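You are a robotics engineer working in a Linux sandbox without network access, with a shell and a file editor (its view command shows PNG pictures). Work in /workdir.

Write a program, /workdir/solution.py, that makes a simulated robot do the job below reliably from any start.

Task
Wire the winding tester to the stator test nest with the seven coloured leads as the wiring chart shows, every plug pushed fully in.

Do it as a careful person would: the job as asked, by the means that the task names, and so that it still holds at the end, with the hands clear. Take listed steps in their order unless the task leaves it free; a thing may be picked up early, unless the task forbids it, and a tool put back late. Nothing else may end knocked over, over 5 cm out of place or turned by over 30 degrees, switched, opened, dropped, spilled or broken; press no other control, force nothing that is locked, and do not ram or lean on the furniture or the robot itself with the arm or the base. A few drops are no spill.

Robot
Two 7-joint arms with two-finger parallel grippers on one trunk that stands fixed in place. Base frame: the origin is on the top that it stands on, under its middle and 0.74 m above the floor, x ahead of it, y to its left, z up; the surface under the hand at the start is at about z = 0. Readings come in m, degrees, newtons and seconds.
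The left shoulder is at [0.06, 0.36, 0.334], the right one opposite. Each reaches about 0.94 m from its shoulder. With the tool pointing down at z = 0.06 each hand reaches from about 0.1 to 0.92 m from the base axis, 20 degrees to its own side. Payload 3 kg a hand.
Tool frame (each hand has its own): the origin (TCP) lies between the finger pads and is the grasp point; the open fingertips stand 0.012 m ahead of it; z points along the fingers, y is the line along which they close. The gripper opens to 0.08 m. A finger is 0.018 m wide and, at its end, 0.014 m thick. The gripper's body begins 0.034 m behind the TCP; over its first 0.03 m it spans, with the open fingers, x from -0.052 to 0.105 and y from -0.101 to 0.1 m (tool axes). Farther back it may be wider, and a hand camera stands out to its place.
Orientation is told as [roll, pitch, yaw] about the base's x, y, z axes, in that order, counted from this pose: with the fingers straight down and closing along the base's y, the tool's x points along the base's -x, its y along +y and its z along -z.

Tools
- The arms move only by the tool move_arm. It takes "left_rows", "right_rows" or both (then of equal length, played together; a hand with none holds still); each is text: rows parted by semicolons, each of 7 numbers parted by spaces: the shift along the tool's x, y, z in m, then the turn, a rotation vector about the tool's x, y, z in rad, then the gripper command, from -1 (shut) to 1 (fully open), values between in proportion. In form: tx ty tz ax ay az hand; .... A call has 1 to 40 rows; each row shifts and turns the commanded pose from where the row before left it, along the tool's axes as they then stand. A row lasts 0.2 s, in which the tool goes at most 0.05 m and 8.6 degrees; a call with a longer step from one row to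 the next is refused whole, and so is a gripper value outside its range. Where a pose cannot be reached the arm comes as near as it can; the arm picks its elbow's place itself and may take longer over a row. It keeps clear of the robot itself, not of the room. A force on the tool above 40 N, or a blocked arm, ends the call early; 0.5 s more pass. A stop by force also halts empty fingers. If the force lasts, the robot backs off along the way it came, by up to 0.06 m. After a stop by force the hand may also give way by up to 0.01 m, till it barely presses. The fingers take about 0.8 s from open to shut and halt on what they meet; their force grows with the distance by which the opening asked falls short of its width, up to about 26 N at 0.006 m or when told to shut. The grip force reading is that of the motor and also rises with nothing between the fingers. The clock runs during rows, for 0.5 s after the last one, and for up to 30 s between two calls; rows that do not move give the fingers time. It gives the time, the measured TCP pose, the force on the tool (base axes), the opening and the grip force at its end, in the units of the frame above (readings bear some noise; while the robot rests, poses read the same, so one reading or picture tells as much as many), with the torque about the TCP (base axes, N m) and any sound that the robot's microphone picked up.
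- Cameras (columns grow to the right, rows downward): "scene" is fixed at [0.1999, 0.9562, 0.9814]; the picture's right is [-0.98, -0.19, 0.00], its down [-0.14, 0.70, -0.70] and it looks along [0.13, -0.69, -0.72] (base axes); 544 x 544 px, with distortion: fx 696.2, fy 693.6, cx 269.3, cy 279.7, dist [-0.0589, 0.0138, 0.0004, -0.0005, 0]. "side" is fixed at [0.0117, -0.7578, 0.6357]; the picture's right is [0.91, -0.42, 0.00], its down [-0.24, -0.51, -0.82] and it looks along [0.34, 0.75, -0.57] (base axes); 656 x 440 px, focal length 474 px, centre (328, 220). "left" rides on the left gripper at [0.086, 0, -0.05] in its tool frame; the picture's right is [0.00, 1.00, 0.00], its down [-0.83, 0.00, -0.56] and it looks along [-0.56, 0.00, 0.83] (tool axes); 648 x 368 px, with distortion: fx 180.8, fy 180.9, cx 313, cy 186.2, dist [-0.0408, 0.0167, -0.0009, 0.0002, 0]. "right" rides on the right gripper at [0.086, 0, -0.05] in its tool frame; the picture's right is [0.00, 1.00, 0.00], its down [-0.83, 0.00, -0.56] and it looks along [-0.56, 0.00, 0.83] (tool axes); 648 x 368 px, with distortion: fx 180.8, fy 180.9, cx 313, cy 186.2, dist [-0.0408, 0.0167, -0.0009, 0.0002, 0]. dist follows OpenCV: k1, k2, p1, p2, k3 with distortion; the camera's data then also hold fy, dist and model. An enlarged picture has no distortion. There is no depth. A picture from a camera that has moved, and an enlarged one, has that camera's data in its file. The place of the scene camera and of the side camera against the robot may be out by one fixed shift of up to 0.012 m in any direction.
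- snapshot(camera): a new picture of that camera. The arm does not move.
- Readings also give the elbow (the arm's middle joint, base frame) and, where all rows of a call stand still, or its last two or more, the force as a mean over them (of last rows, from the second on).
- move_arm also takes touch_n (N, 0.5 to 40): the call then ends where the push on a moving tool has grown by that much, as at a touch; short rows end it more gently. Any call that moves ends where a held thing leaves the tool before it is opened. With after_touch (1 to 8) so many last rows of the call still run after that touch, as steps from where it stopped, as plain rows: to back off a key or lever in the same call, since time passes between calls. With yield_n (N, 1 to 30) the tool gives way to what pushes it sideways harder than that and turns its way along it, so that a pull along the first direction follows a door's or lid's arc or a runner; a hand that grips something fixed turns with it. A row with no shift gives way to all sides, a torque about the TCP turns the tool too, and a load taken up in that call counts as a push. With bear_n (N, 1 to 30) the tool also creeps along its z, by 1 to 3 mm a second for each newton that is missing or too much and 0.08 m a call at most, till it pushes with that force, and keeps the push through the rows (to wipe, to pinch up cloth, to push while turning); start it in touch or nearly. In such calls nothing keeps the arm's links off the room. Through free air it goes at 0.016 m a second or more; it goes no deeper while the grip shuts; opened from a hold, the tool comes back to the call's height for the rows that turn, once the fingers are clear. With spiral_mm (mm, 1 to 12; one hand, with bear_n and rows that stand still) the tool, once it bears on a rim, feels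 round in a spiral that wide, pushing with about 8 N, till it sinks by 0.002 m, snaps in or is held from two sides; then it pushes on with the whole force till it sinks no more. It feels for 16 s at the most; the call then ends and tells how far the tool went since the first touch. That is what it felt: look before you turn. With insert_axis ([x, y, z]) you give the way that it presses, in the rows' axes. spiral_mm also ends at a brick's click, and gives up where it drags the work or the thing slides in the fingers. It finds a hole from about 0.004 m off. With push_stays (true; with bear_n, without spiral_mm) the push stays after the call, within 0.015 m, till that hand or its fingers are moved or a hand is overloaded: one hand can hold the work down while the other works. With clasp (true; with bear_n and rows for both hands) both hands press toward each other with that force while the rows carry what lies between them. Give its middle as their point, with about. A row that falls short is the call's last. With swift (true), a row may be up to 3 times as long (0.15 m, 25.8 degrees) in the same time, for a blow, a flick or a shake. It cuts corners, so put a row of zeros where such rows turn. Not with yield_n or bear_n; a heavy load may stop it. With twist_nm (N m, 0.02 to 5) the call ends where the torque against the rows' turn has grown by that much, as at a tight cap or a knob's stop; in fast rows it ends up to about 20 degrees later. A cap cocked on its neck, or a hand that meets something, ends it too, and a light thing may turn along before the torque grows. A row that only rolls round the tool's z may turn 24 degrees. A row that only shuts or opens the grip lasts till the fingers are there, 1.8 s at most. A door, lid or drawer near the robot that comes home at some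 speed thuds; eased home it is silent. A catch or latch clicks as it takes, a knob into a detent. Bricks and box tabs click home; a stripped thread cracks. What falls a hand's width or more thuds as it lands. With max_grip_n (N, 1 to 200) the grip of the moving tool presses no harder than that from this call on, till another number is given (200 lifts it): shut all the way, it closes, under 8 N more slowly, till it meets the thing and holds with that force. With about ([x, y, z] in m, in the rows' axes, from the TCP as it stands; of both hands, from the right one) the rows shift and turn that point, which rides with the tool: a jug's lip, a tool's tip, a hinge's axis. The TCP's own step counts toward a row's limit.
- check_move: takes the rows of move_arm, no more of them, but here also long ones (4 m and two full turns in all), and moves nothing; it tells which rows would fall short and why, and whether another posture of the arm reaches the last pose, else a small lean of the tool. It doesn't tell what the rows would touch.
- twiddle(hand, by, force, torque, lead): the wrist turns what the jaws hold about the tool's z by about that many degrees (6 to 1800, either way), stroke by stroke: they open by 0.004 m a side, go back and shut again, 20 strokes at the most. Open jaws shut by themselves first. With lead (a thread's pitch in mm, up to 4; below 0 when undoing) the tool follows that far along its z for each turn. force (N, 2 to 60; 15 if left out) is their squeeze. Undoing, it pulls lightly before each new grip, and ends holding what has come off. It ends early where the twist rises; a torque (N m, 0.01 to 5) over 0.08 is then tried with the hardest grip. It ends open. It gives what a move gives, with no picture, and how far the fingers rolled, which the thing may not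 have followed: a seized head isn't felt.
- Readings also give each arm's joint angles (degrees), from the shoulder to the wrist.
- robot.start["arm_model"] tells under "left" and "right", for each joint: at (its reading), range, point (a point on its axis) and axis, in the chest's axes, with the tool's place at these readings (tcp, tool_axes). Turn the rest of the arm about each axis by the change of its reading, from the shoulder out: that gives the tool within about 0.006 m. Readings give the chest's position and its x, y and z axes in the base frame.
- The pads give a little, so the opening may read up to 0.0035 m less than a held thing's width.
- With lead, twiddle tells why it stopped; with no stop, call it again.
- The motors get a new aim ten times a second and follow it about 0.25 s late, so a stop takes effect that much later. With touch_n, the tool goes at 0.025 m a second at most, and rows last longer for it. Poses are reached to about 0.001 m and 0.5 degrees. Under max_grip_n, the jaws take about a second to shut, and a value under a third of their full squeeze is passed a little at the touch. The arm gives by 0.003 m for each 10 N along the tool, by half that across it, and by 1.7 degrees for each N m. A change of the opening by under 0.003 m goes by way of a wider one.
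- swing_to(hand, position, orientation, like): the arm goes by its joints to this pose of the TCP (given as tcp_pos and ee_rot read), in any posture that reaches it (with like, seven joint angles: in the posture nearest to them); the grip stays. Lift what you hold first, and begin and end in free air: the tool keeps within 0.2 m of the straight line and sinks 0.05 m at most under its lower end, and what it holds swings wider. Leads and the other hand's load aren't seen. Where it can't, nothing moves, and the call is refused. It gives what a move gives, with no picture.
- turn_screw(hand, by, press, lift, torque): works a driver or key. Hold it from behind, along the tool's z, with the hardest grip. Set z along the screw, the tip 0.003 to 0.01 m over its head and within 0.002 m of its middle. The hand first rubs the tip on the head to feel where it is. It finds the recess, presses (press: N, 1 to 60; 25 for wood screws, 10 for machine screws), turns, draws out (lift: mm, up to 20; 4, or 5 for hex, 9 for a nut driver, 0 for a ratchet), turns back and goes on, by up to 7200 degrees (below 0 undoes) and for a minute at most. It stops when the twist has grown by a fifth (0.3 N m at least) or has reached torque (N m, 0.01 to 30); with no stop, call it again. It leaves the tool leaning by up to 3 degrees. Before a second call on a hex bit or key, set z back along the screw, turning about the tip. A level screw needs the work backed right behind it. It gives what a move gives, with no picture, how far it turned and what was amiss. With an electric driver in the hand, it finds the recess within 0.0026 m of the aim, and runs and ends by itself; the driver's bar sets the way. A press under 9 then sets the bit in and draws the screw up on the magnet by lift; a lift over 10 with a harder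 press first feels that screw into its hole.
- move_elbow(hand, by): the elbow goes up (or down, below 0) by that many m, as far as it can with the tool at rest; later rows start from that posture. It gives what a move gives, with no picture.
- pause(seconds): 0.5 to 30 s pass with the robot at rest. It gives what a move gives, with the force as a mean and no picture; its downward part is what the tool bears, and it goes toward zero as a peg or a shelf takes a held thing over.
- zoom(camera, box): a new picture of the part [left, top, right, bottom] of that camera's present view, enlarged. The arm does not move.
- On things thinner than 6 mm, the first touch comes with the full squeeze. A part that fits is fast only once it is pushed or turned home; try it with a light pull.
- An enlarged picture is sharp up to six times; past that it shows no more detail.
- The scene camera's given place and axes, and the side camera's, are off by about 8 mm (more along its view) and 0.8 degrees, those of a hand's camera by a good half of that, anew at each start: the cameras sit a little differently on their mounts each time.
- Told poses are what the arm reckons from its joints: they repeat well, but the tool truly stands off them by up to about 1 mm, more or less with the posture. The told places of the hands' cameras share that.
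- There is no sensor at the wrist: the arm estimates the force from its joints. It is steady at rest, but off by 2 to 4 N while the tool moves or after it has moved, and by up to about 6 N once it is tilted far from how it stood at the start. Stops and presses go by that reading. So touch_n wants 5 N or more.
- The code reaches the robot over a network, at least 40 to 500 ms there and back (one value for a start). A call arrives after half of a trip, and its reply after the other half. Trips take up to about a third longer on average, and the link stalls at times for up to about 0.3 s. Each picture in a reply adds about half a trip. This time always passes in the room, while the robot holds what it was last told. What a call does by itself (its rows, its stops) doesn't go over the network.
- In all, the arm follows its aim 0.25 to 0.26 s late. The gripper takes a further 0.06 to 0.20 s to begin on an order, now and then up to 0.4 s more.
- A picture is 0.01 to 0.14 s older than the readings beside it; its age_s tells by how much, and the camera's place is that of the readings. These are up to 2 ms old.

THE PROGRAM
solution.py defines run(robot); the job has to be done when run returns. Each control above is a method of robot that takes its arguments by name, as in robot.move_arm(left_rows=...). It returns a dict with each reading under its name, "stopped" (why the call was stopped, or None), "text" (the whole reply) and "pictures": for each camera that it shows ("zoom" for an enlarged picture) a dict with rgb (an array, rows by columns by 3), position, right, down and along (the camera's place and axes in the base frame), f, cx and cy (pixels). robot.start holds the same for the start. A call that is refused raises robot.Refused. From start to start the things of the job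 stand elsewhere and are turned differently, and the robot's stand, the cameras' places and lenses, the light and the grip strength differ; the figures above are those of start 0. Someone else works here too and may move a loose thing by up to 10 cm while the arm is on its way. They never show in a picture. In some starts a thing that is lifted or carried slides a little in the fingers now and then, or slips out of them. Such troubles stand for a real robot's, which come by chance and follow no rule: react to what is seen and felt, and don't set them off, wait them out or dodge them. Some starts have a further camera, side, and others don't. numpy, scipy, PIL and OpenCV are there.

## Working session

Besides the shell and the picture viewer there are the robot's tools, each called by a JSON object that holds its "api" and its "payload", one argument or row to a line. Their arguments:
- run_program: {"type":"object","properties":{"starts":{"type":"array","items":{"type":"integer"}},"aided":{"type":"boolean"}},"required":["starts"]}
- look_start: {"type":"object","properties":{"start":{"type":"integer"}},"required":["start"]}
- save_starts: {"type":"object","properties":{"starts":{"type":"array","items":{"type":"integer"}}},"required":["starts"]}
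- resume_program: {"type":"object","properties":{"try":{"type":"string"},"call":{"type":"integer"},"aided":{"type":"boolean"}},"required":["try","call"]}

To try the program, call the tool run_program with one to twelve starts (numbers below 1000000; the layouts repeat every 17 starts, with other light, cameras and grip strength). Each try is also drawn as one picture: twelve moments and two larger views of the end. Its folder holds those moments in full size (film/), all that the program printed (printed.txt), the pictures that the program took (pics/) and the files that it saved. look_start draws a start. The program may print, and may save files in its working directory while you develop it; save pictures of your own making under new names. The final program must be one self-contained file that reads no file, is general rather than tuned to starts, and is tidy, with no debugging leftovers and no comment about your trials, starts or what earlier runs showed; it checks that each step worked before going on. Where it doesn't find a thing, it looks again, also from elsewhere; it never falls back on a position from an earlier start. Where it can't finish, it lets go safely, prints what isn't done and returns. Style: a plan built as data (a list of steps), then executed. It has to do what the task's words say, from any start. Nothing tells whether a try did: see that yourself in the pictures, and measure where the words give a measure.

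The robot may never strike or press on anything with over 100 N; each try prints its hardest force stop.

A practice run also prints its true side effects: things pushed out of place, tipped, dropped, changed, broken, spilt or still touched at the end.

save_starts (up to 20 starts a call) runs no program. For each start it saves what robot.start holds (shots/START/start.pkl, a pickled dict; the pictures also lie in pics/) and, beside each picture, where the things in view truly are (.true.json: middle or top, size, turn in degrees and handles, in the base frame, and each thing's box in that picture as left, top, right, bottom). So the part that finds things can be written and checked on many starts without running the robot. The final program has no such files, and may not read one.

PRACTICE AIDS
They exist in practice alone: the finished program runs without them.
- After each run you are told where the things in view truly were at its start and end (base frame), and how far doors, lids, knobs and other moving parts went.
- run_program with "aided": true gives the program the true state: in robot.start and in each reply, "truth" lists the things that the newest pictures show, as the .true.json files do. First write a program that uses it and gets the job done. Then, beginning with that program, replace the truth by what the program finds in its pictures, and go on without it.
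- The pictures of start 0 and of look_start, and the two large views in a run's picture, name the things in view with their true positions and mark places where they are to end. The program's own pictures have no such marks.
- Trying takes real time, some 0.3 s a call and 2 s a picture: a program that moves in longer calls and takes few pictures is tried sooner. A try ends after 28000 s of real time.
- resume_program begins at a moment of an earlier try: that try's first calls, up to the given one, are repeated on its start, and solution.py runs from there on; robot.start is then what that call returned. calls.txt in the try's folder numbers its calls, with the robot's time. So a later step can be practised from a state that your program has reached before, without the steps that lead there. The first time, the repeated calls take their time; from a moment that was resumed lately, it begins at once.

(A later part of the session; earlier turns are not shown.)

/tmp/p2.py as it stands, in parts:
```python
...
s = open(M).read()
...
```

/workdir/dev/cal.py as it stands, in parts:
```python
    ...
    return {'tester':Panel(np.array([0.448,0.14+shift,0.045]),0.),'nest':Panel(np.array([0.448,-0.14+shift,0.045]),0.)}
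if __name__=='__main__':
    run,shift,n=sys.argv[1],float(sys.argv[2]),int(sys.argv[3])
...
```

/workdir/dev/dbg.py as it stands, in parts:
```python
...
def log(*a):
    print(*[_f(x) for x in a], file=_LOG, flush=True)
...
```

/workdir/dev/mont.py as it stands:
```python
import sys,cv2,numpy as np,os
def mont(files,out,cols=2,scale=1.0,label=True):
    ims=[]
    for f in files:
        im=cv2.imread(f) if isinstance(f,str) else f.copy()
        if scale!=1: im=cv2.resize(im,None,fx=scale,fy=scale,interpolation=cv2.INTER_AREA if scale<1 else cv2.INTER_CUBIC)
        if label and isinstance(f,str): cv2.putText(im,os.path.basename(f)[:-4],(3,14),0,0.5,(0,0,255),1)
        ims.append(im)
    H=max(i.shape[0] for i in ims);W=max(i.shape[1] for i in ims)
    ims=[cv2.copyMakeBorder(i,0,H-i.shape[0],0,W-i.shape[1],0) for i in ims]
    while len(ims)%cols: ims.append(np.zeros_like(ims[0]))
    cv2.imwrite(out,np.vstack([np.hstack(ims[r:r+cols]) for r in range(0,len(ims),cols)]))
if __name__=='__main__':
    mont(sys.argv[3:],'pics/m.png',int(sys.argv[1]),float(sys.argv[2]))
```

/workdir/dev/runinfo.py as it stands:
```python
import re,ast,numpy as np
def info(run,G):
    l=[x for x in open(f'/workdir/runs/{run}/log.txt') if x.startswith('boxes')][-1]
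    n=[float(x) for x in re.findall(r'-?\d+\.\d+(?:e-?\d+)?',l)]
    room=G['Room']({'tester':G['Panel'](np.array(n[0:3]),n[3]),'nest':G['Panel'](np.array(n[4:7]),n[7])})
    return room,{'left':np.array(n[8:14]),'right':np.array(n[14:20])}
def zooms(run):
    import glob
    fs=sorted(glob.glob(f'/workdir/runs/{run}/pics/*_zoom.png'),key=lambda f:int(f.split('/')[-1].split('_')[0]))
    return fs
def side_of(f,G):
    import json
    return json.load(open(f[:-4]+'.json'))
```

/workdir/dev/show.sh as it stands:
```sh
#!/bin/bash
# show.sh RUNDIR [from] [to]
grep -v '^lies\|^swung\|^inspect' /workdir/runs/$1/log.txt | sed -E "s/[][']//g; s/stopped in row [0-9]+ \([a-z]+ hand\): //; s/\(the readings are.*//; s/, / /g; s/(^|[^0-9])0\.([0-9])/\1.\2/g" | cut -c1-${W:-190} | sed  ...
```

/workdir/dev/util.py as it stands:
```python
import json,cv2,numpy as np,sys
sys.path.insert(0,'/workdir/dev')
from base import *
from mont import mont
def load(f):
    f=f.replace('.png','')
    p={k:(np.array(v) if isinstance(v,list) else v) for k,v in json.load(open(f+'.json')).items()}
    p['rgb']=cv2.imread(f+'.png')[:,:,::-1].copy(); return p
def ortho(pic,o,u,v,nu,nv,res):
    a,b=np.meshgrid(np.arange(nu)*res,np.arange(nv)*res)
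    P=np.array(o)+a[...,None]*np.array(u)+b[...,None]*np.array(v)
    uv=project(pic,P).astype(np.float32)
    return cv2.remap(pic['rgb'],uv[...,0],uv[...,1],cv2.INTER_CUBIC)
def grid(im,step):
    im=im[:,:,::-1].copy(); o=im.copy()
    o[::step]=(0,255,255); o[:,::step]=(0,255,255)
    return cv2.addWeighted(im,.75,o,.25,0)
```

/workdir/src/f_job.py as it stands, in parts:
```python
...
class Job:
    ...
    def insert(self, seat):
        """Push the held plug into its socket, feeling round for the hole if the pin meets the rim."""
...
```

```bash
cd /workdir; W=175 dev/show.sh 018_start17 150 275 | grep -v '^hover\|^release\|^held\|^grip\|^route\|^cable grip'
```

```text
push True .0016 -.0004 .0003 -1.2 1.6 1.0 snap .0115
gaps tester {blue: -.5 black: -.6 orange: -.7}
== black 1024.5 Plug(.2025 -.2288 y-101.1 s.94) 66 map_059.jpg
push True -.0138 .0 .0001 -2.6 1.2 -1.1 None .0122
spiral -.0091 .0001 .0056 it sank and bears again or is held from two sides; the commanded pose is now the measured one None  the first touch: .0045 .0004 .0056 chest position
lay .046 .3116 -.3701 .0 -90.0 Pose(.3116 -.3513 .088 y-90.0 p-15.6 r.0) Pose(.3116 -.3513 .026 y-90.0 p-15.6 r.0)
TROUBLE the black plug does not go into socket V2
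== black 1092.5 Plug(.3223 -.3766 y-59.9 s1.00) 66 map_062.jpg
push True .0006 -.0004 -.0001 -2.1 .3 -2.5 snap .0122
gaps nest {black: .2 orange: .0}
== green 1148.3 Plug(.3087 -.4437 y-77.0 s1.00) 66 Plug(.2512 .1138 y97.3 s.98) 66 map_064.jpg
push True -.0106 -.0001 .0001 .0 .6 -1.4 None .0115
spiral .0018 -.0001 .001 it sank and bears again or is held from two sides; the commanded pose is now the measured one snap uch: .0063 .0001 .0008 chest position: .0001 .0001 
gaps tester {black: -.2 orange: -.4 green: -.4}
== green 1197.9 Plug(.2948 -.4112 y-71.3 s1.00) 66 map_066.jpg
push True .0008 -.0004 .0001 -2.0 .0 -3.7 snap .0118
gaps nest {yellow: .2 blue: .3 orange: .3 green: .1}
== red 1250.5 Plug(.1886 -.3231 y-95.2 s1.00) 66 Plug(.2453 .2447 y80.1 s1.00) 66 map_068.jpg
push True .0022 -.0002 .0006 .0 .4 1.5 snap .0115
gaps tester {red: -.2 yellow: -.2 blue: -.2}
== red 1292.8 Plug(.1862 -.2489 y-95.5 s1.00) 66 map_070.jpg
push True -.0009 -.0005 .0 -1.2 1.6 -2.5 snap .0118
gaps nest {red: .2 yellow: .8 blue: .4}
== white 1343.5 Plug(.2561 .1683 y157.9 s.90) 66 map_072.jpg
shift right Pose(.2617 .166 .0132 y157.9 p.0 r.0) .006 0 0 False
cable .0005 .0065 .8029
lay .022 .2398 .2099 .0 97.7 Pose(.2404 .2052 .088 y97.7 p.0 r.0) Pose(.2404 .2052 .026 y97.7 p.0 r.0)
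== white 1378.1 Plug(.2286 .2138 y113.8 s.99) 66 Plug(.4298 -.1759 y-34.0 s.76) 66 map_074.jpg
push False .0025 -.0001 .0 -15.2 -1.2 1.7 snap .0126
gaps tester {yellow: -.8 blue: -.6 white: -.6 black: -.7 orange: -.7}
== white 1421.9 Plug(.4246 -.1763 y-26.4 s.69) 66 map_076.jpg
shift left Pose(.2308 -.0445 .0132 y-89.4 p.0 r.0) .246 0 0 False
cable .0025 .005 .5452
lay .09 .2119 .0446 .0 -169.1 Pose(.2512 .0521 .2242 y-169.1 p.0 r.0) Pose(.3477 .0707 .08 y-169.1 p.0 r.0)
shed .03 0 .3476 .0715 .14
== white 1471.2  map_079.jpg
TROUBLE the white lead is not in view
== white 1476.8  map_080.jpg
TROUBLE the white lead is not in view
== white 1481.5  map_081.jpg
TROUBLE the white lead is not in view
== white 1486.5 Plug(.3617 .0357 y158.7 s.89) 12 map_082.jpg
TROUBLE neither hand can get at the white lead
== white 1492.6  map_083.jpg
TROUBLE the white lead is not in view
short Pose(.344 .2381 .3063 y1.9 p16.9 r2.0) Pose(.32 .62 .42 y.0 p.0 r.0) 21.7 -31.0 -1.1 150.6 4.1 76.8 20.9
TROUBLE the left arm stopped: the force on the tool passed its limit at 44 N 
short Pose(.3427 .2671 .2959 y2.7 p15.1 r3.1) Pose(.32 .62 .42 y.0 p.0 r.0) 19.2 -33.5 -2.2 154.1 1.1 74.6 19.4
TROUBLE the left arm stopped: the force on the tool passed its limit at 53 N 
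short Pose(.3424 .2812 .2881 y3.5 p14.0 r3.8) Pose(.32 .62 .42 y.0 p.0 r.0) 17.9 -34.5 -2.7 156.0 -.5 72.9 19.1
TROUBLE the left arm stopped: the force on the tool passed its limit at 46 N 
short Pose(.3425 .2939 .2805 y3.6 p12.7 r4.3) Pose(.32 .62 .42 y.0 p.0 r.0) 16.6 -35.4 -3.1 157.9 -2.1 70.9 18.4
TROUBLE the left arm stopped: the force on the tool passed its limit at 57 N 
short Pose(.3431 .305 .2729 y4.4 p11.7 r4.5) Pose(.32 .62 .42 y.0 p.0 r.0) 15.3 -35.9 -3.6 159.5 -3.3 68.9 18.0
TROUBLE the left arm stopped: the force on the tool passed its limit at 56 N 
gaps nest {red: .2 yellow: .1 blue: .1 green: .2}
gaps nest {black: .3 orange: .3 green: .2}
== white 1526.4 Plug(.3317 .1951 y-179.9 s1.00) 12 map_084.jpg
shift right Pose(.3377 .1951 .0152 y-27.9 p-16.0 r.0) .006 180 -28 False
cable -.0025 .0065 .7132
lay .128 .2277 .0699 .0 -147.9 Pose(.2318 .0725 .088 y32.1 p-16.2 r.0) Pose(.2318 .0725 .026 y32.1 p-16.2 r.0)
== white 1563.7 Plug(.2358 .068 y-150.3 s.74) 32 map_086.jpg
shift right Pose(.2772 .1518 .0132 y120.7 p.0 r.0) .11 180 28 False
cable -.0025 .014 .5338
TROUBLE the fingers missed the white lead
shed .03 1 .2788 .1515 .1401
shed -.02 1 .2215 .1518 .1395
shed .03 1 .1886 .1091 .1399
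shed None -1 .1307 .1094 .1406
== white 1638.0 Plug(.2358 .0697 y-149.8 s.72) 31 map_089.jpg
shift right Pose(.279 .1783 .0132 y118.2 p.0 r.0) .134 180 28 False
cable .0015 .008 .5889
lay .028 .1677 .0899 .0 -112.1 Pose(.1828 .127 .149 y67.9 p.0 r.0) Pose(.2081 .1893 .08 y67.9 p.0 r.0)
shed .03 0 .2072 .1881 .1398
== white 1682.9 Plug(.1826 .0801 y-72.0 s.93) 66 map_092.jpg
shift right Pose(.1899 .1561 .0132 y-138.0 p.0 r.0) .086 0 0 False
cable .001 .005 .6263
lay .015 .1677 .0899 .0 222.2 Pose(.1974 .1168 .101 y222.2 p.0 r.0) Pose(.2187 .1362 .063 y222.2 p.0 r.0)
shed .03 0 .2185 .1358 .1399
== white 1727.0 Plug(.2011 .0663 y-67.5 s.94) 66 map_095.jpg
```

```bash
cd /workdir; cat > dev/at.py <<'E'
import sys,ast; sys.path.insert(0,'/workdir/dev')
import runinfo
run,t0,t1=sys.argv[1],float(sys.argv[2]),float(sys.argv[3])
times={int(l.split()[0]):float(l.split()[1]) for l in open(f'/workdir/runs/{run}/calls.txt')}
fs=runinfo.zooms(run); ls=[ast.literal_eval(l) for l in open(f'/workdir/runs/{run}/looks.txt')]
for f,l in zip(fs,ls):
    n=int(f.split('/')[-1].split('_')[0]); t=times.get(n,-1)
    if t0<=t<=t1 and (len(sys.argv)<5 or l[0] in sys.argv[4:]):
        print(f); print(n,t,l[:5],file=sys.stderr)
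E
python3 dev/mont.py 3 0.75 $(python3 dev/at.py 018_start17 1415 1482)
```

```text
722 1415.1 ['gaps', 'right', [0.4586, 0.1863, 0.1899], -0.2, 11.9]
725 1418.7 ['overlook', 'right', [0.3295, -0.2599, 0.3102], -0.2, 20.0]
727 1422.3 ['overlook', 'left', [0.3293, 0.1594, 0.31], -0.0, 19.8]
731 1429.1 ['close_look', 'left', [0.1881, -0.226, 0.1175], -95.4, -16.4]
739 1440.7 ['plug_in', 'left', [0.4028, -0.0937, 0.0571], -0.1, -16.2]
746 1466.6 ['gaps', 'left', [0.4572, -0.0945, 0.1899], 0.1, 12.1]
749 1473.6 ['overlook', 'left', [0.3299, 0.1605, 0.3097], -0.2, 19.9]
751 1475.8 ['overlook', 'right', [0.3294, -0.2598, 0.3096], -0.1, 19.8]
755 1478.5 ['close_look', 'right', [0.2604, 0.1673, 0.1377], 157.9, -0.1]
```

View /workdir/pics/m.png

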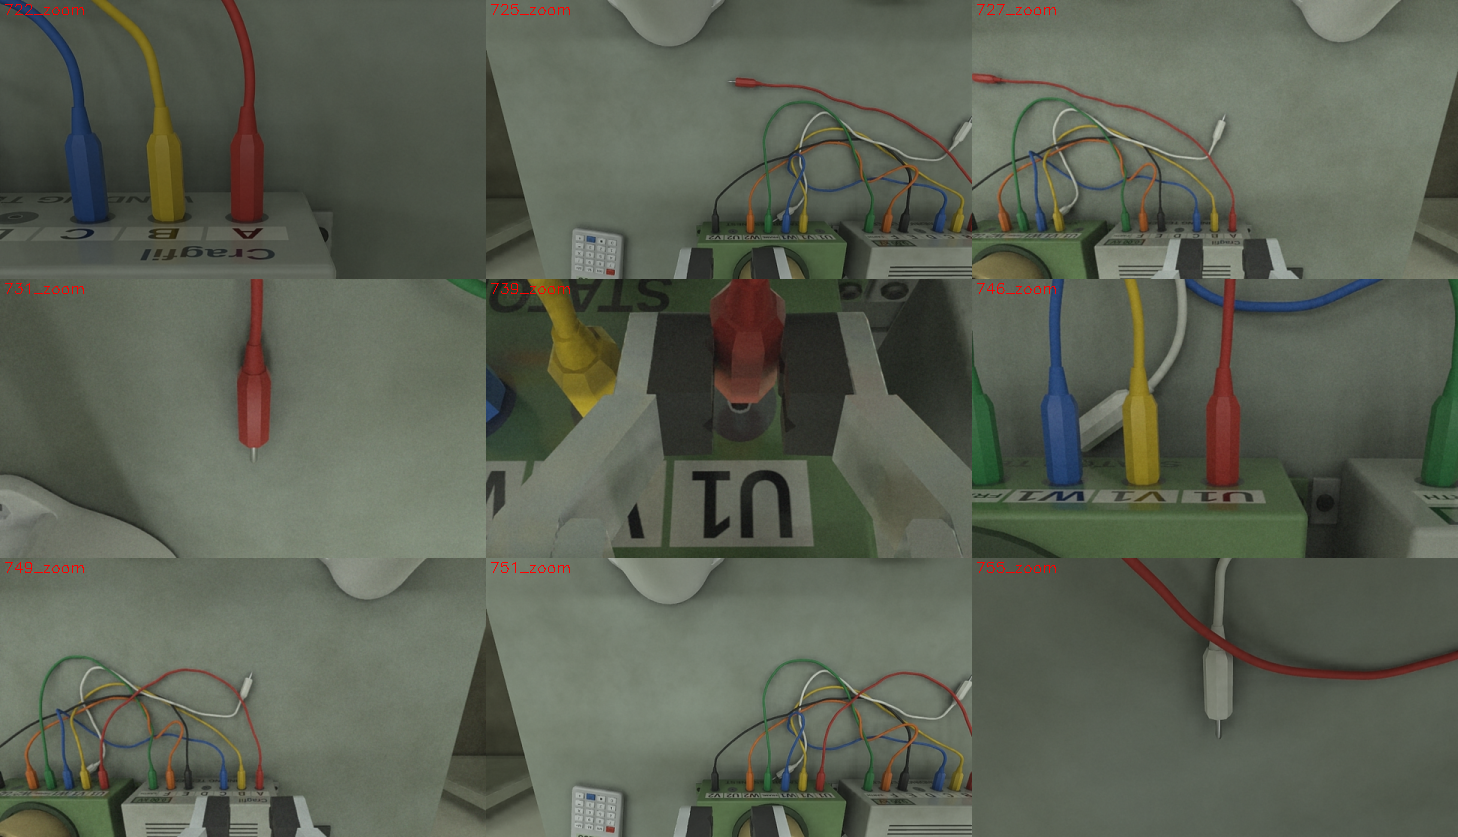

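```bash
cd /workdir; cat runs/018_start17/pics/755_zoom.json | head -c 600; echo; tail -2 runs/018_start17/calls.txt; ls runs/018_start17/pics | sort -n | tail -2; cat > dev/at.py <<'E'
import sys,ast; sys.path.insert(0,'/workdir/dev')
import runinfo
run,t0,t1=sys.argv[1],float(sys.argv[2]),float(sys.argv[3])
calls=[l.split() for l in open(f'/workdir/runs/{run}/calls.txt') if l.split()[3]=='zoom']
fs=runinfo.zooms(run); ls=[ast.literal_eval(l) for l in open(f'/workdir/runs/{run}/looks.txt')]
assert len(fs)==len(calls),(len(fs),len(calls))
for f,l,c in zip(fs,ls,calls):
    if t0<=float(c[1])<=t1 and (len(sys.argv)<5 or l[0] in sys.argv[4:]):
        print(f); print(f.split('/')[-1],'call',c[0],c[1],l[:5],file=sys.stderr)
E
python3 dev/mont.py 3 0.75 $(python3 dev/at.py 018_start17 1421 1477)
```

```text
{"position": [0.3398, 0.1346, 0.1876], "right": [-0.3778, -0.9259, -0.0042], "down": [-0.765, 0.3095, 0.5648], "along": [-0.5217, 0.2167, -0.8252], "f": 532.4, "cx": 321.1, "cy": 281.0, "age_s": 0.038}
984 1941.2 s move_arm
985 1946.7 s move_arm
1052_zoom.json
1052_zoom.png790_zoom.png call 727 1422.3 ['overlook', 'right', [0.3292, -0.2606, 0.3095], -0.0, 20.0]
792_zoom.png call 729 1424.9 ['overlook', 'left', [0.3295, 0.1599, 0.3099], 0.1, 19.9]
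796_zoom.png call 733 1433.2 ['close_look', 'left', [0.2294, -0.0453, 0.136], -89.5, -0.2]
798_zoom.png call 735 1434.9 ['close_look', 'left', [0.2771, -0.0436, 0.1347], -89.4, -0.1]
808_zoom.png call 745 1464.8 ['shed', 'left', [0.3476, 0.0715, 0.14], -169.0, -0.2]
811_zoom.png call 748 1471.4 ['overlook', 'left', [0.3297, 0.1602, 0.3075], 0.8, 20.0]
813_zoom.png call 750 1473.9 ['overlook', 'right', [0.3294, -0.2595, 0.3098], 0.1, 20.2]
```

View /workdir/pics/m.png

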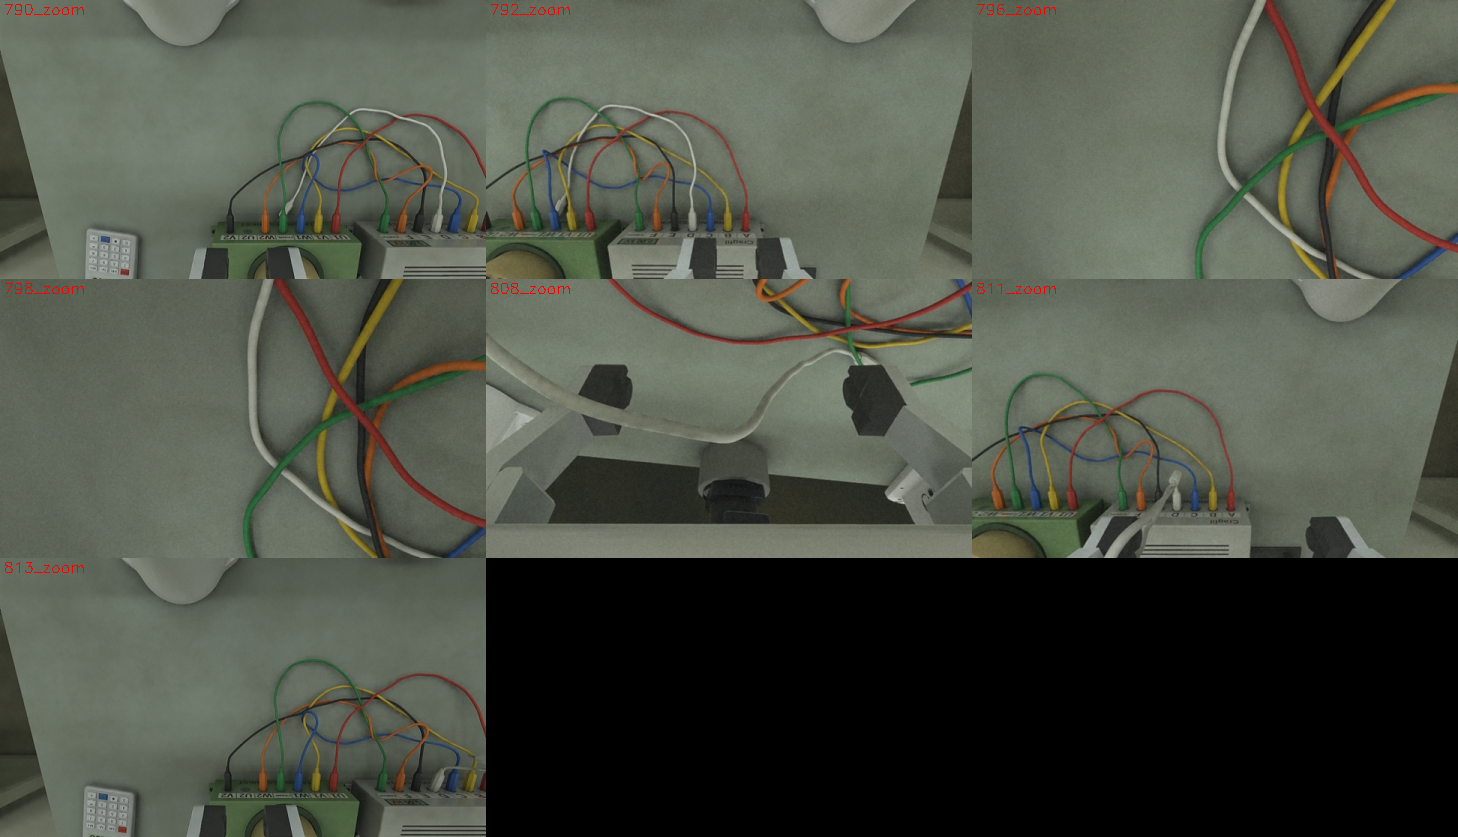

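```bash
cd /workdir; cat > dev/sheds.py <<'E'
import sys,ast; sys.path.insert(0,'/workdir/dev')
from off import *
import runinfo
def sheds(runs):
    out=[]
    for run in runs:
        fs=runinfo.zooms(run); ls=[ast.literal_eval(l) for l in open(f'/workdir/runs/{run}/looks.txt')]
        rs=[]; col=None; cur=0
        for l in open(f'/workdir/runs/{run}/log.txt'):
            if l.startswith('=='): col=l.split()[2 if 'spread' in l else 1]
            if l.startswith('shift'): cur=float(l.split(')')[-1].split()[0])
            if l.startswith('hover'): cur=0
            if l.startswith('shed'): rs.append((cur,col,l.split()[1],int(l.split()[2])))
        for (f,l),r in zip([(f,l) for f,l in zip(fs,ls) if l[0]=='shed'],rs): out.append((run,f,l,*r))
    return out
def sheet(items,cols=7,w=216,name='m'):
    ims=[]
    for f,t in items:
        im=cv2.resize(cv2.imread(f),(w,w*372//648),interpolation=cv2.INTER_AREA); im=np.clip(im*1.25,0,255).astype(np.uint8)
        cv2.putText(im,t,(2,im.shape[0]-5),0,0.42,(0,0,255),1); ims.append(im)
    while len(ims)%cols: ims.append(ims[0]*0)
    cv2.imwrite(f'/workdir/pics/{name}.png',np.vstack([np.hstack(ims[i:i+cols]) for i in range(0,len(ims),cols)]))
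RUNS=['018_start%d'%s for s in (22,30,27,17,19,20,21,24,25,26)]
if __name__=='__main__':
    S=sheds(RUNS); print(len(S), sum(s[5]=='0.03' for s in S), sum(s[6]!=0 for s in S))
    sheet([(s[1],'%d %s %.2f %s %d'%(i,s[4],s[3],s[5],s[6])) for i,s in enumerate(S) if s[6]!=0])
    sheet([(s[1],'%d %s %.2f %s %d'%(i,s[4],s[3],s[5],s[6])) for i,s in enumerate(S) if s[6]==0],8,190,'m2')
E
python3 dev/sheds.py
```

```text
132 113 36
```

View /workdir/pics/m.png

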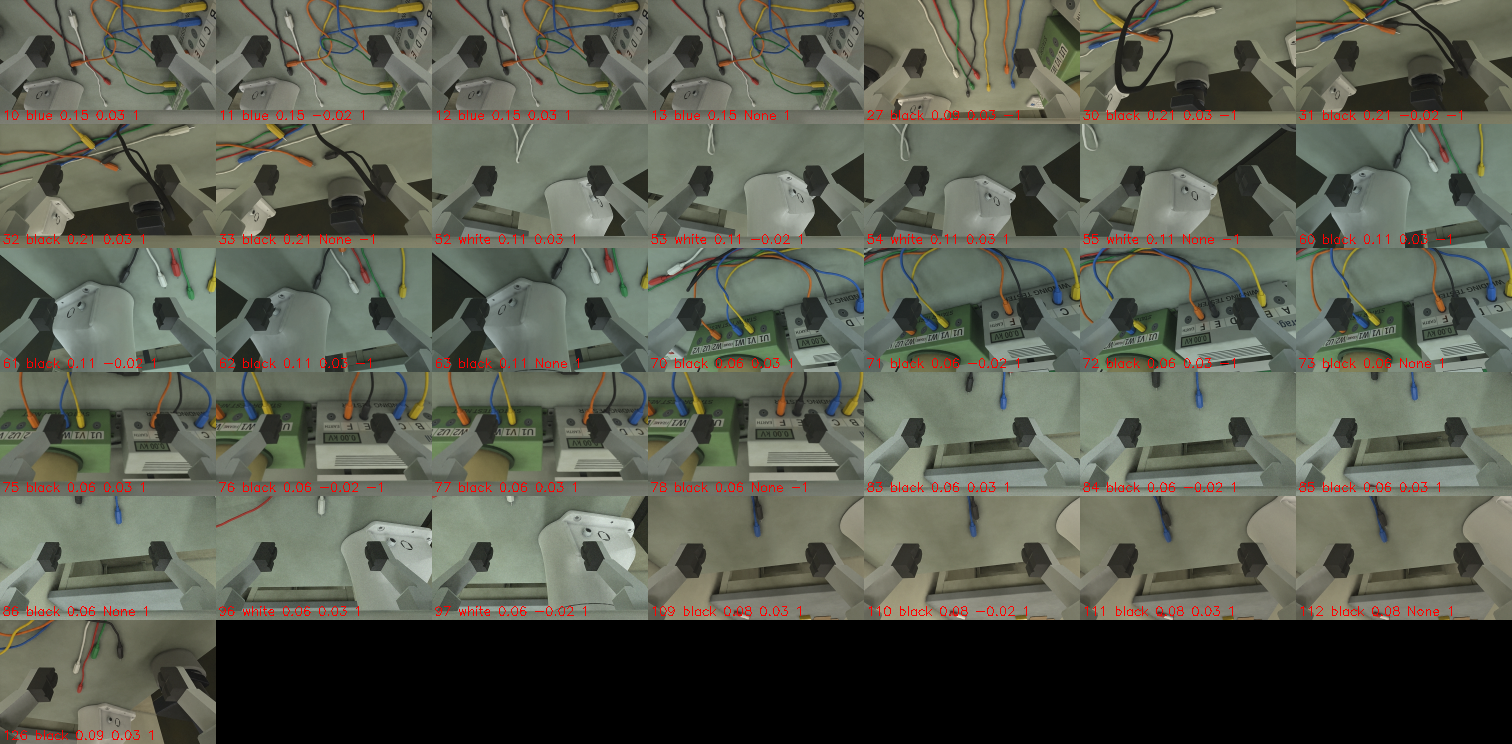

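View /workdir/pics/m2.png

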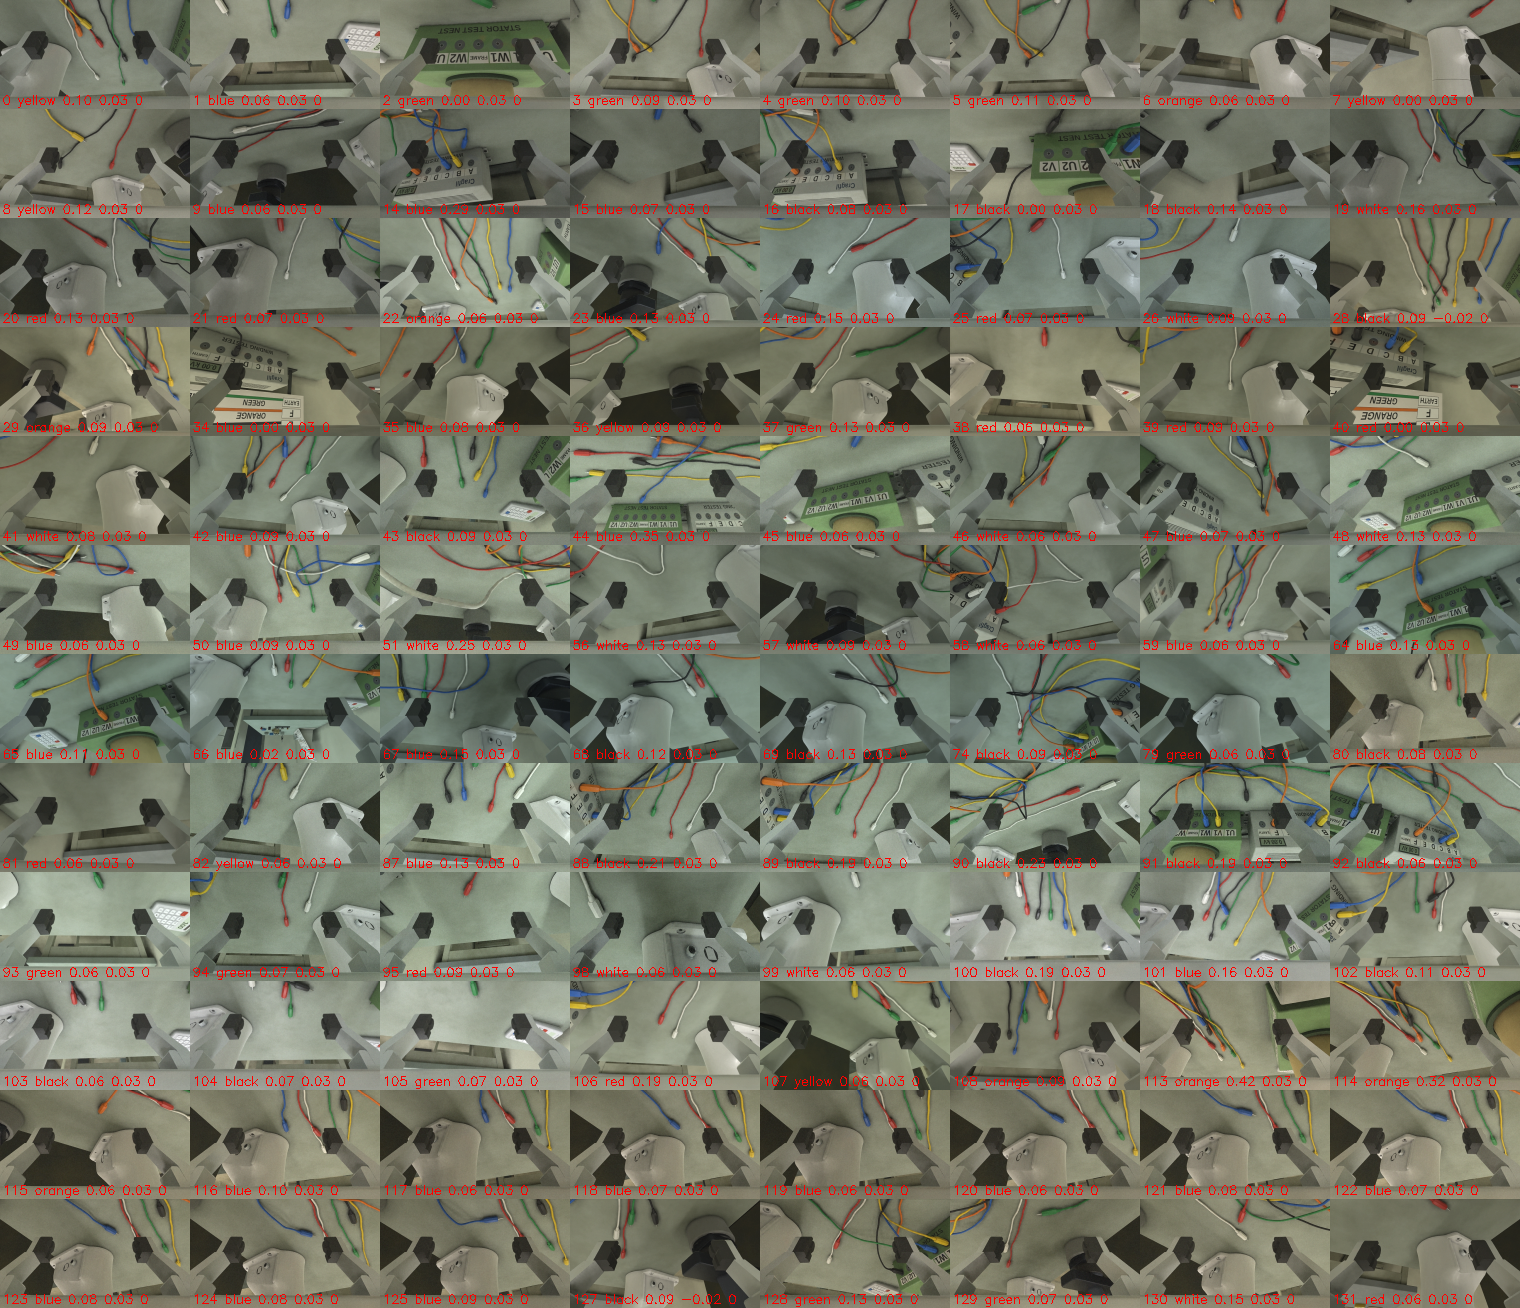

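```bash
cd /workdir; F='^hover\|^release\|^held\|^grip\|^cable grip\|^push\|^gaps\|^cannot'; for r in "30 136 143" "30 158 163" "27 96 101" "27 122 128" "27 165 176" "27 241 246" "19 184 190"; do set -- $r; echo "--- $r"; W=200 dev/show.sh 018_start$1 $2 $3 | grep -v '^hover\|^release\|^held\|^cable grip'; done; grep -h '^cannot' runs/018_*/log.txt | cut -c1-130 | sed -E 's/[0-9.]+/N/g' | sort | uniq -c | sort -rn | head -5
```

```text
--- 30 136 143
== red 911.5 Plug(.281 .5143 y79.4 s1.00) 66 Plug(.1831 -.0485 y-97.1 s.99) 66 map_042.jpg
cannot left hand would fall short: row 2 3 4 (row 2: the arm would meet the robots body; short by .004 m and 2.0 degrees; another posture of the arm reac Pose(.2784 .5006 .0152 y259.4 p-16.0 r.0)
cannot left hand would fall short: row 2 3 4 (row 2: the arm would meet the robots body; short by .008 m and 4.0 degrees; another posture of the arm reac Pose(.277 .4927 .0152 y259.4 p-16.0 r.0)
cannot left hand would fall short: row 5 (row 5: the arm would meet the robots body; short by .123 m and .0 degrees; another posture of the arm reaches th Pose(.2784 .5006 .0152 y231.4 p-16.0 r.0)
cannot left hand would fall short: row 5 (row 5: the arm would meet the robots body; short by .133 m and .0 degrees; another posture of the arm reaches th Pose(.277 .4927 .0152 y231.4 p-16.0 r.0)
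shift left Pose(.2799 .5084 .0152 y259.4 p-16.0 r.0) .006 180 0 False
short Pose(.2961 .4444 .2118 y-67.8 p-4.6 r-.1) Pose(.2799 .5084 .135 y259.4 p-16.0 r.0) 28.4 -82.2 -65.0 173.6 -60.9 81.8 -45.6
TROUBLE the left arm stopped: out of reach
--- 30 158 163
route left Pose(.2582 .0339 .088 y-121.3 p-16.0 r.0) Pose(.2583 .0565 .088 y-.0 p-16.0 r.0)
push True .0009 -.0004 -.0001 -.2 -.1 -3.1 snap .0119
short Pose(.4185 .0568 .165 y-.2 p-16.2 r-.2) Pose(.4176 .0567 .1773 y-.1 p-16.2 r-.2) 55.9 20.8 -8.8 116.4 163.9 -32.8 -119.5
TROUBLE the left arm stopped: out of reach
--- 27 96 101
== blue 485.6 Plug(.3126 -.2975 y-127.0 s.99) 66 Plug(.2146 .2042 y87.9 s.98) 66 map_025.jpg
grip .0121 .0004 .0002 .0003 -.4 .6 .4 -62.5 -44.5 142.8 122.2 84.5 23.7 -76.0
route right Pose(.2136 .1807 .088 y88.2 p-16.0 r.0) Pose(.2978 .2723 .088 y-.0 p-16.0 r.0)
short Pose(.2671 .2389 .0881 y32.4 p-16.0 r-.1) Pose(.4023 .2722 .088 y-.0 p-16.0 r.0) -62.2 -44.7 135.6 114.7 41.9 25.5 15.7
TROUBLE the right arm stopped: out of reach
--- 27 122 128
push True .0016 -.0003 .0005 -.2 .0 -.3 snap .0117
gaps tester {blue: .3 black: .5}
== orange 651.0 Plug(.3325 .5327 y87.3 s.99) 66 Plug(.1753 .017 y-155.0 s.99) 66 map_034.jpg
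short Pose(.332 .5065 .0982 y87.5 p-15.9 r-.1) Pose(.3321 .5066 .0405 y87.8 p-16.0 r.0) -14.0 -5.7 -21.0 169.6 -68.9 15.6 119.3
TROUBLE the left arm stopped: out of reach
--- 27 165 176
gaps nest {yellow: .1 blue: 1.4}
press blue nest .0013
push True -.0013 -.0001 -.0003 -1.0 1.3 .7 None .0121
gaps nest {yellow: .0 blue: 1.6}
press blue nest .0016
push True -.0005 .0 -.0002 -.2 .2 .8 None .0121
gaps nest {yellow: .0 blue: 1.7}
TROUBLE the blue plug does not go fully into socket W1
== yellow 898.3 Plug(.2307 .074 y173.7 s.91) 66 map_046.jpg
--- 27 241 246
== red 1243.7 Plug(.1735 .2306 y77.7 s.99) 66 map_066.jpg
grip .0121 -.0006 -.0009 .0005 .2 -.3 -1.2 -66.8 -42.0 153.3 120.8 71.0 13.8 -52.5
route right Pose(.3177 .2084 .088 y78.8 p-16.0 r.0) Pose(.3178 .3363 .088 y-.0 p-16.0 r.0)
short Pose(.3177 .282 .0873 y32.9 p-16.0 r.2) Pose(.4023 .3362 .088 y-.0 p-16.0 r.0) -75.0 -48.5 142.0 102.1 34.7 28.8 17.9
TROUBLE the right arm stopped: out of reach
--- 19 184 190
gaps nest {black: None orange: -.1}
== black 1298.7 Plug(.4284 -.3336 y1.5 s.82) 66 map_059.jpg
shift right Pose(.3512 -.3298 .0132 y5.5 p.0 r.0) .078 0 28 False
cable .001 .002 .7318
short Pose(.3524 -.3288 .0719 y5.5 p.2 r.1) Pose(.3516 -.3289 .0352 y5.5 p.0 r.0) 74.7 -1.5 -72.1 173.6 -10.6 7.2 7.7
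TROUBLE the right arm stopped: out of reach
     17 cannot right hand would fall short: row N, N, N (row N: the arm would meet the other arm; short by N m and N degrees; anoth
      8 cannot left hand would fall short: row N, N, N (row N: the arm would meet the robot's body; short by N m and N degrees; anot
      5 cannot right hand would fall short: row N, N, N (row N: the arm would meet the other arm; short by N m and N degrees; anothe
      5 cannot right hand would fall short: row N, N (row N: the arm would meet the other arm; short by N m and N degrees; another p
      4 cannot left hand would fall short: row N, N, N (row N: the arm would meet the robot's body; short by N m and N degrees; ano
```

```bash
cd /workdir; ls runs/018_start27 | grep -v 'jpg$'; for s in 22 27 21 24; do echo "-- $s"; grep -n 'limit' runs/018_start$s/log.txt | cut -c1-200; awk 'NF>4' runs/018_start$s/calls.txt | head -3; done; echo; W=150 dev/show.sh 018_start27 | grep -n 'gaps nest\|press\|^== blue' | cut -c1-120; for s in 30 27 17 19 20 21 24 25 26; do echo "-- $s"; W=150 dev/show.sh 018_start$s 1 3000 | grep '^gaps' | tail -4 | tr '\n' ' ' | sed 's/gaps//g'; echo; done
```

```text
calls.txt
film
film.png
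log.txt
looks.txt
pics
printed.txt
solution.py
-- 22
388:TROUBLE the left arm stopped: stopped (left hand): the force on the tool passed its limit at 40 N (the readings are from after the stop); the commanded pose is now the measured one
-- 27
-- 21
-- 24

78:gaps nest {black: .0}
96:== blue 485.6 Plug(.3126 -.2975 y-127.0 s.99) 66 Plug(.2146 .2042 y87.9 s.98) 66 map_025.jpg
103:== blue 519.6 Plug(.3215 -.2625 y-86.8 s1.00) 66 Plug(.2796 .2847 y62.8 s.99) 66 map_027.jpg
110:gaps nest {blue: -.0}
111:== blue 557.4 Plug(.2752 .3068 y75.1 s1.00) 49 map_029.jpg
117:== blue 593.9 Plug(.1448 .2444 y128.8 s1.00) 49 map_032.jpg
136:gaps nest {blue: .0 black: -.1 orange: -.3}
162:gaps nest {yellow: -.4 blue: 1.3}
163:press blue nest .0017
166:gaps nest {yellow: .1 blue: 1.4}
167:press blue nest .0013
170:gaps nest {yellow: .0 blue: 1.6}
171:press blue nest .0016
174:gaps nest {yellow: .0 blue: 1.7}
192:press yellow tester .0061
203:gaps nest {yellow: .0 blue: .1 orange: .0 green: .0}
234:gaps nest {red: .1 yellow: .1 blue: .2}
263:gaps nest {white: -.4 black: -.1 orange: .2 green: .2}
280:gaps nest {red: .1 yellow: -.1 blue: .2 green: .3}
281:gaps nest {white: -.1 black: .2 orange: -.1 green: -.1}
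-- 30
 tester {red: 1.0 yellow: .5 blue: .8 white: .7}  tester {white: .6 black: .8 orange: .4 green: .5}  nest {red: .4 yellow: .2 blue: .3 green: .4}  nest {white: .1 black: .0 orange: .2 green: .1} 
-- 27
 tester {red: .1 yellow: -.4 blue: .1 white: -.3}  tester {white: .1 black: .3 orange: .0 green: .3}  nest {red: .1 yellow: -.1 blue: .2 green: .3}  nest {white: -.1 black: .2 orange: -.1 green: -.1} 
-- 17
 tester {red: -.1 yellow: -.2 blue: -.4 white: -.3}  tester {white: -.1 black: -.1 orange: -.3 green: -.0}  nest {red: .1 yellow: .1 blue: .2 green: .3}  nest {white: .4 black: .5 orange: .3 green: .4} 
-- 19
 tester {red: .2 yellow: .2 blue: .2 white: .1}  tester {white: -.1 black: .2 orange: -.1 green: -.0}  nest {red: .3 yellow: .2 blue: .3 green: .3}  nest {white: -.3 black: -.0 orange: -.5 green: -.3} 
-- 20
 tester {red: .2 yellow: .2 blue: .3 white: .1}  tester {white: -.0 black: -.2 orange: -.2 green: .1}  nest {red: .4 yellow: .4 blue: .2 green: .3}  nest {white: -.3 black: .2 orange: -.0 green: .4} 
-- 21
 tester {red: .3 yellow: .0 blue: .2 white: -.0}  tester {white: .1 black: .2 orange: -.2 green: .1}  nest {red: .3 yellow: .3 blue: .3 green: .4}  nest {white: -.2 black: .4 orange: -.2 green: .1} 
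-- 24
 tester {red: -.3 yellow: -.5 blue: -.1 white: -.4}  tester {white: -.1 black: .0 orange: -.0 green: .4}  nest {red: .6 yellow: .5 blue: .4 green: .5}  nest {white: .5 black: .4 orange: .5 green: .5} 
-- 25
 tester {red: -.5 yellow: -.1 blue: -.3 white: -.3}  tester {white: -.3 black: -1.8 orange: -.3 green: .0}  nest {red: .6 yellow: .4 blue: .5 green: .5}  nest {white: .6 black: .8 orange: .3 green: .7} 
-- 26
 tester {red: .0 yellow: .0 blue: .1 white: .0}  tester {white: .3 black: -.3 orange: .3 green: .6}  nest {red: .6 yellow: .5 blue: .6 green: .7}  nest {white: .7 black: .7 orange: .7 green: .8} 
```

```bash
cd /workdir; for s in 30 27 17 19 20 21 24 25 26; do echo "-- $s"; W=130 dev/show.sh 018_start$s 1 3000 | grep '^push\|^spiral\|^release\|^gaps\|^press' | grep -B4 -A3 '^press\|^spiral' | sed -E 's/it sank and bears again or is held from two sides; the commanded pose is now the measured one/sank/; s/(uch|the first touch):.*//; s/^release .* (None|snap) (None|snap) /release \1 \2 /' | grep -v '^release None None\|^--' | tr '\n' '|' | sed 's/push True/P/g; s/push False/PF/g; s/gaps //g'; echo; done | cut -c1-1500
```

```text
-- 30
P .0019 -.0007 .0004 -.3 -.6 -1.5 snap .0121|tester {blue: .2 black: .4}|P -.0112 -.001 .0003 -1.8 1.0 -.6 None .0123|spiral .0106 -.0022 .0059 sank None the f|nest {blue: None orange: .1}|P .0018 -.0013 .0001 -.3 2.0 .0 snap .0121|
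-- 27
tester {black: .2 orange: -.0}|P .001 -.0002 -.0002 -2.5 .3 .2 snap .0121|nest {yellow: -.4 blue: 1.3}|press blue nest .0017|P -.0011 -.0003 .0007 -2.2 .2 1.8 None .0121|nest {yellow: .1 blue: 1.4}|press blue nest .0013|P -.0013 -.0001 -.0003 -1.0 1.3 .7 None .0121|nest {yellow: .0 blue: 1.6}|press blue nest .0016|P -.0005 .0 -.0002 -.2 .2 .8 None .0121|nest {yellow: .0 blue: 1.7}|P -.0119 .0005 -.0003 -3.6 -1.3 1.0 None .0125|spiral -.0048 -.0007 .0034 sank None the |tester {yellow: 5.4 blue: -.7}|press yellow tester .0061|PF .0025 -.0002 -.002 -22.8 -2.5 1.7 snap .0129|tester {yellow: -.1 blue: -.3}|
-- 17
P .0016 -.0004 .0003 -1.2 1.6 1.0 snap .0115|tester {blue: -.5 black: -.6 orange: -.7}|P -.0138 .0 .0001 -2.6 1.2 -1.1 None .0122|spiral -.0091 .0001 .0056 sank None  the |P .0006 -.0004 -.0001 -2.1 .3 -2.5 snap .0122|nest {black: .2 orange: .0}|P -.0106 -.0001 .0001 .0 .6 -1.4 None .0115|spiral .0018 -.0001 .001 sank snap |tester {black: -.2 orange: -.4 green: -.4}|P .0008 -.0004 .0001 -2.0 .0 -3.7 snap .0118|tester {yellow: -.8 blue: -.6 white: -.6 black: -.7 orange: -.7}|nest {red: .2 yellow: .1 blue: .1 green: .2}|nest {black: .3 orange: .3 green: .2}|P -.0126 .0001 .0008 -1.8 1.0 1.6 None .0122|spiral -.0057 -.0003 .0024 sank None 033 |nest {white: 5.6 black: .4 orange: -.3 green: .3}|press white nest .0053|P -.0027 -.0001 -.0009 1.8 -.9 .3 None .0122|nest {white: 3.9 black: .3 orange: .1 green: .2}|press white nest .0037|P .0003 -.0002 .0002 .2 .0 .1 snap .0122|nest {white: -.2 black: .2 orange: .2 green: .1}|tester {red: -.2 yellow: -.3 blue: -.4 white: 4.3}|press white tester .0046|PF .0008 -.0001 -.0002 -22.3 -6.0 5.7 None .0118|tester {red: -.1 yellow: -.2 blue: -.4 white: -.3}|
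-- 19
nest {orange: -.0}|P -.0023 .0005 .0005 1.2 .9 .5 None .012|tester {blue: 3.0}|press blue tester .0018|PF .0008 .0001 .0005 -24.2 -2.2 6.6 snap .012|tester {blue: .3}|P -.0008 -.0004 .0002 -.3 -.3 -.2 snap .0118|nest {blue: .2 orange: 1.6}|press orange nest .0014|PF .0 -.0003 -.0004 -20.6 6.0 4.5 None .012|nest {blue: .5 orange: .2}|P -.0004 .0004 .0002 -2.7 .7 .6 snap .0118|tester {blue: .4 black: .2 orange: .3}|P -.0133 -.0003 -.0006 -3.7 .2 2.3 None .0122|spiral -.0087 .0014 .0052 sank None the r|nest {black: 11.2 orange: -.1}|press black nest .0113|nest {black: None orange: -.1}|P -.0003 -.0006 .0002 -1.3 -.3 .9 snap .0118|P -.0012 .0002 -.0006 -2.0 2.2 -.4 snap .0118|tester {black: .2 orange: .2 green: .1}|P -.014 -.0006 .0 .6 -.7 -1.4 None .0124|spiral -.0068 -.0007 -.0048 sank snap l w|nest {yellow: .0 blue: .1 orange: .2 green: .0}|P -.0008 .0004 -.0002 -3.3 -.4 .7 snap .0118|
-- 20
P .0022 .0002 -.0005 -2.3 -1.0 1.6 snap .0117|nest {blue: .1}|P -.0132 -.0007 -.0003 -1.6 -.9 .4 None .0117|spiral .0007 .0004 .0016 sank snap ool we|nest {blue: .6 orange: -.2}|press blue nest .0008|P -.0007 .0004 -.0003 -1.2 -.9 1.4 None .0121|nest {blue: .4 orange: -.1}|P -.0054 .0002 .0005 -2.3 1.0 2.7 None .0121|tester {orange: 5.1}|press orange tester .0039|P .0 .0002 .0004 -1.3 .4 3.8 snap .0121|tester {orange: .1}|
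-- 21
P -.0027 .0007 .0003 4.2 2.7 -2.0 None .0123|tester {orange: 2.7}|press orange tester .0015|PF .0021 .0004 -.0006 -20.0 -8.8 4.0 snap .0119|tester {orange: -.1}|P .0011 -.0001 .0001 -4.1 .4 .3 snap .0115|nest {orange: -.0}|P -.0155 -.0008 -.0004 -3.9 1.2 1.1 None .0119|spiral -.0012 .0002 -.0051 sank snap tool|nest {blue: .1 orange: .1}|P -.0016 .0005 -.0 -.2 -.3 .3 snap .0115|P .0003 -.0 -.0005 -4.1 1.0 -3.7 snap .0119|nest {yellow: -.1 blue: .2 orange: -.0 green: -.0}|P -.0134 -.0001 .0004 -1.9 -1.5 1.8 None .0119|spiral -.0065 .0003 .0017 sank None .0 th|tester {black: -.0 orange: -.1 green: 6.6}|press green tester .0066|P .0001 .0005 .0002 -.8 -1.6 -1.0 snap .0119|tester {black: -.1 orange: -.2 green: -.1}|nest {red: .1 yellow: .1 blue: .3}|P .0003 .0006 -.0007 -.9 -.3 .1 snap .0119|tester {red: -.1 yellow: 1.0 blue: .3}|press yellow tester .0007|PF .0008 .0005 .0004 -19.0 -9.4 4.6 None .0119|tester {red: -.2 yellow: -.2 blue: .2}|
-- 24
tester {yellow: -.4 blue: -.1}|P -.0037 .0005 .0002 -.9 2.8 -.3 None .0122|tester {blue: .1 black: 5.1 orange: .0}|press black tester .005|PF .0014 .0004 .0006 -21.1 -5.9 7.1 snap .0122|tester {blue: .1 black: .2 orange: .0}|
-- 25
P -.0006 -.0002 -.0005 -2.6 .8 -.7 snap .0118|tester {yellow: .0}|P -.0102 -.0006 .0007 -2.8 .8 1.1 None .0122|spiral -.0035 -.0003 .0013 sank None .0 t|nest {yellow: 4.2}|press yellow nest .003|PF .0037 .0001 .0004 -18.4 5.6 3.8 snap .012|nest {yellow: .4}|nest {red: .5 yellow: .2 blue: .4}|P .0004 -.0002 -.0005 -2.3 1.0 .0 snap .0118|tester {blue: -.4 black: -.6 orange: .5}|press orange tester .0008|P -.0003 -.0 .001 .1 -2.0 2.5 None .012|tester {blue: -.1 black: .0 orange: .0}|P .0009 -.0001 -.0005 -.8 -1.8 1.2 snap .0118|tester {black: -.3 orange: -.0 green: -.0}|tester {red: -.7 yellow: -.5 blue: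 -.6 white: .1}|press white tester .0006|P -.001 -.0002 .0006 -1.0 .1 .8 None .012|tester {red: -.5 yellow: -.1 blue: -.3 white: -.3}|
-- 26
P .0014 -.0001 -.001 -2.9 -1.8 1.2 snap .0119|tester {orange: -.5}|P -.0119 -.0004 .0006 -3.1 .9 .2 None .0123|spiral -.0067 .0004 .004 sank None nce th|nest {orange: 7.6}|press orange nest .0064|P .0015 -.0003 -.0008 4.9 .5 .7 None .0123|nest {orange: 2.6}|press orange nest .0014|P .0014 -.0001 -.0001 .8 -1.5 1.2 snap .0123|nest {orange: .5}|nest {white: .7 black: .7 orange: .9 green: .8}|P -.0051 -.0001 -.0003 -.7 1.2 .6 None .0123|nest {red: 4.3 yellow: .6 blue: .6}|press red nest .0036|P .0006 .0 -.0005 -2.4 1.8 1.3 snap .0123|nest {red: .3 yellow: .4 blue: .6}|
```

```bash
cd /workdir; python3 dev/at.py 018_start27 780 1100 gaps > /tmp/l.txt; python3 dev/mont.py 3 0.75 $(sed -n '1,2p;4,5p;7,9p' /tmp/l.txt | head -6)
```

```text
512_zoom.png call 462 815.6 ['gaps', 'right', [0.4584, 0.1759, 0.1906], 0.3, 12.0]
536_zoom.png call 485 853.9 ['gaps', 'left', [0.458, 0.0243, 0.1895], 0.1, 12.0]
546_zoom.png call 495 866.9 ['gaps', 'left', [0.4584, 0.0241, 0.1899], -0.2, 11.9]
557_zoom.png call 505 880.2 ['gaps', 'left', [0.4573, 0.0247, 0.1896], -0.2, 11.9]
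567_zoom.png call 515 893.4 ['gaps', 'left', [0.4574, 0.0245, 0.1906], -0.1, 11.6]
619_zoom.png call 565 998.1 ['gaps', 'left', [0.4584, 0.3039, 0.1909], 0.1, 12.2]
630_zoom.png call 576 1012.9 ['gaps', 'left', [0.4581, 0.3033, 0.1894], -0.3, 11.9]
654_zoom.png call 599 1050.2 ['gaps', 'left', [0.4583, -0.0397, 0.1895], 0.0, 12.0]
```

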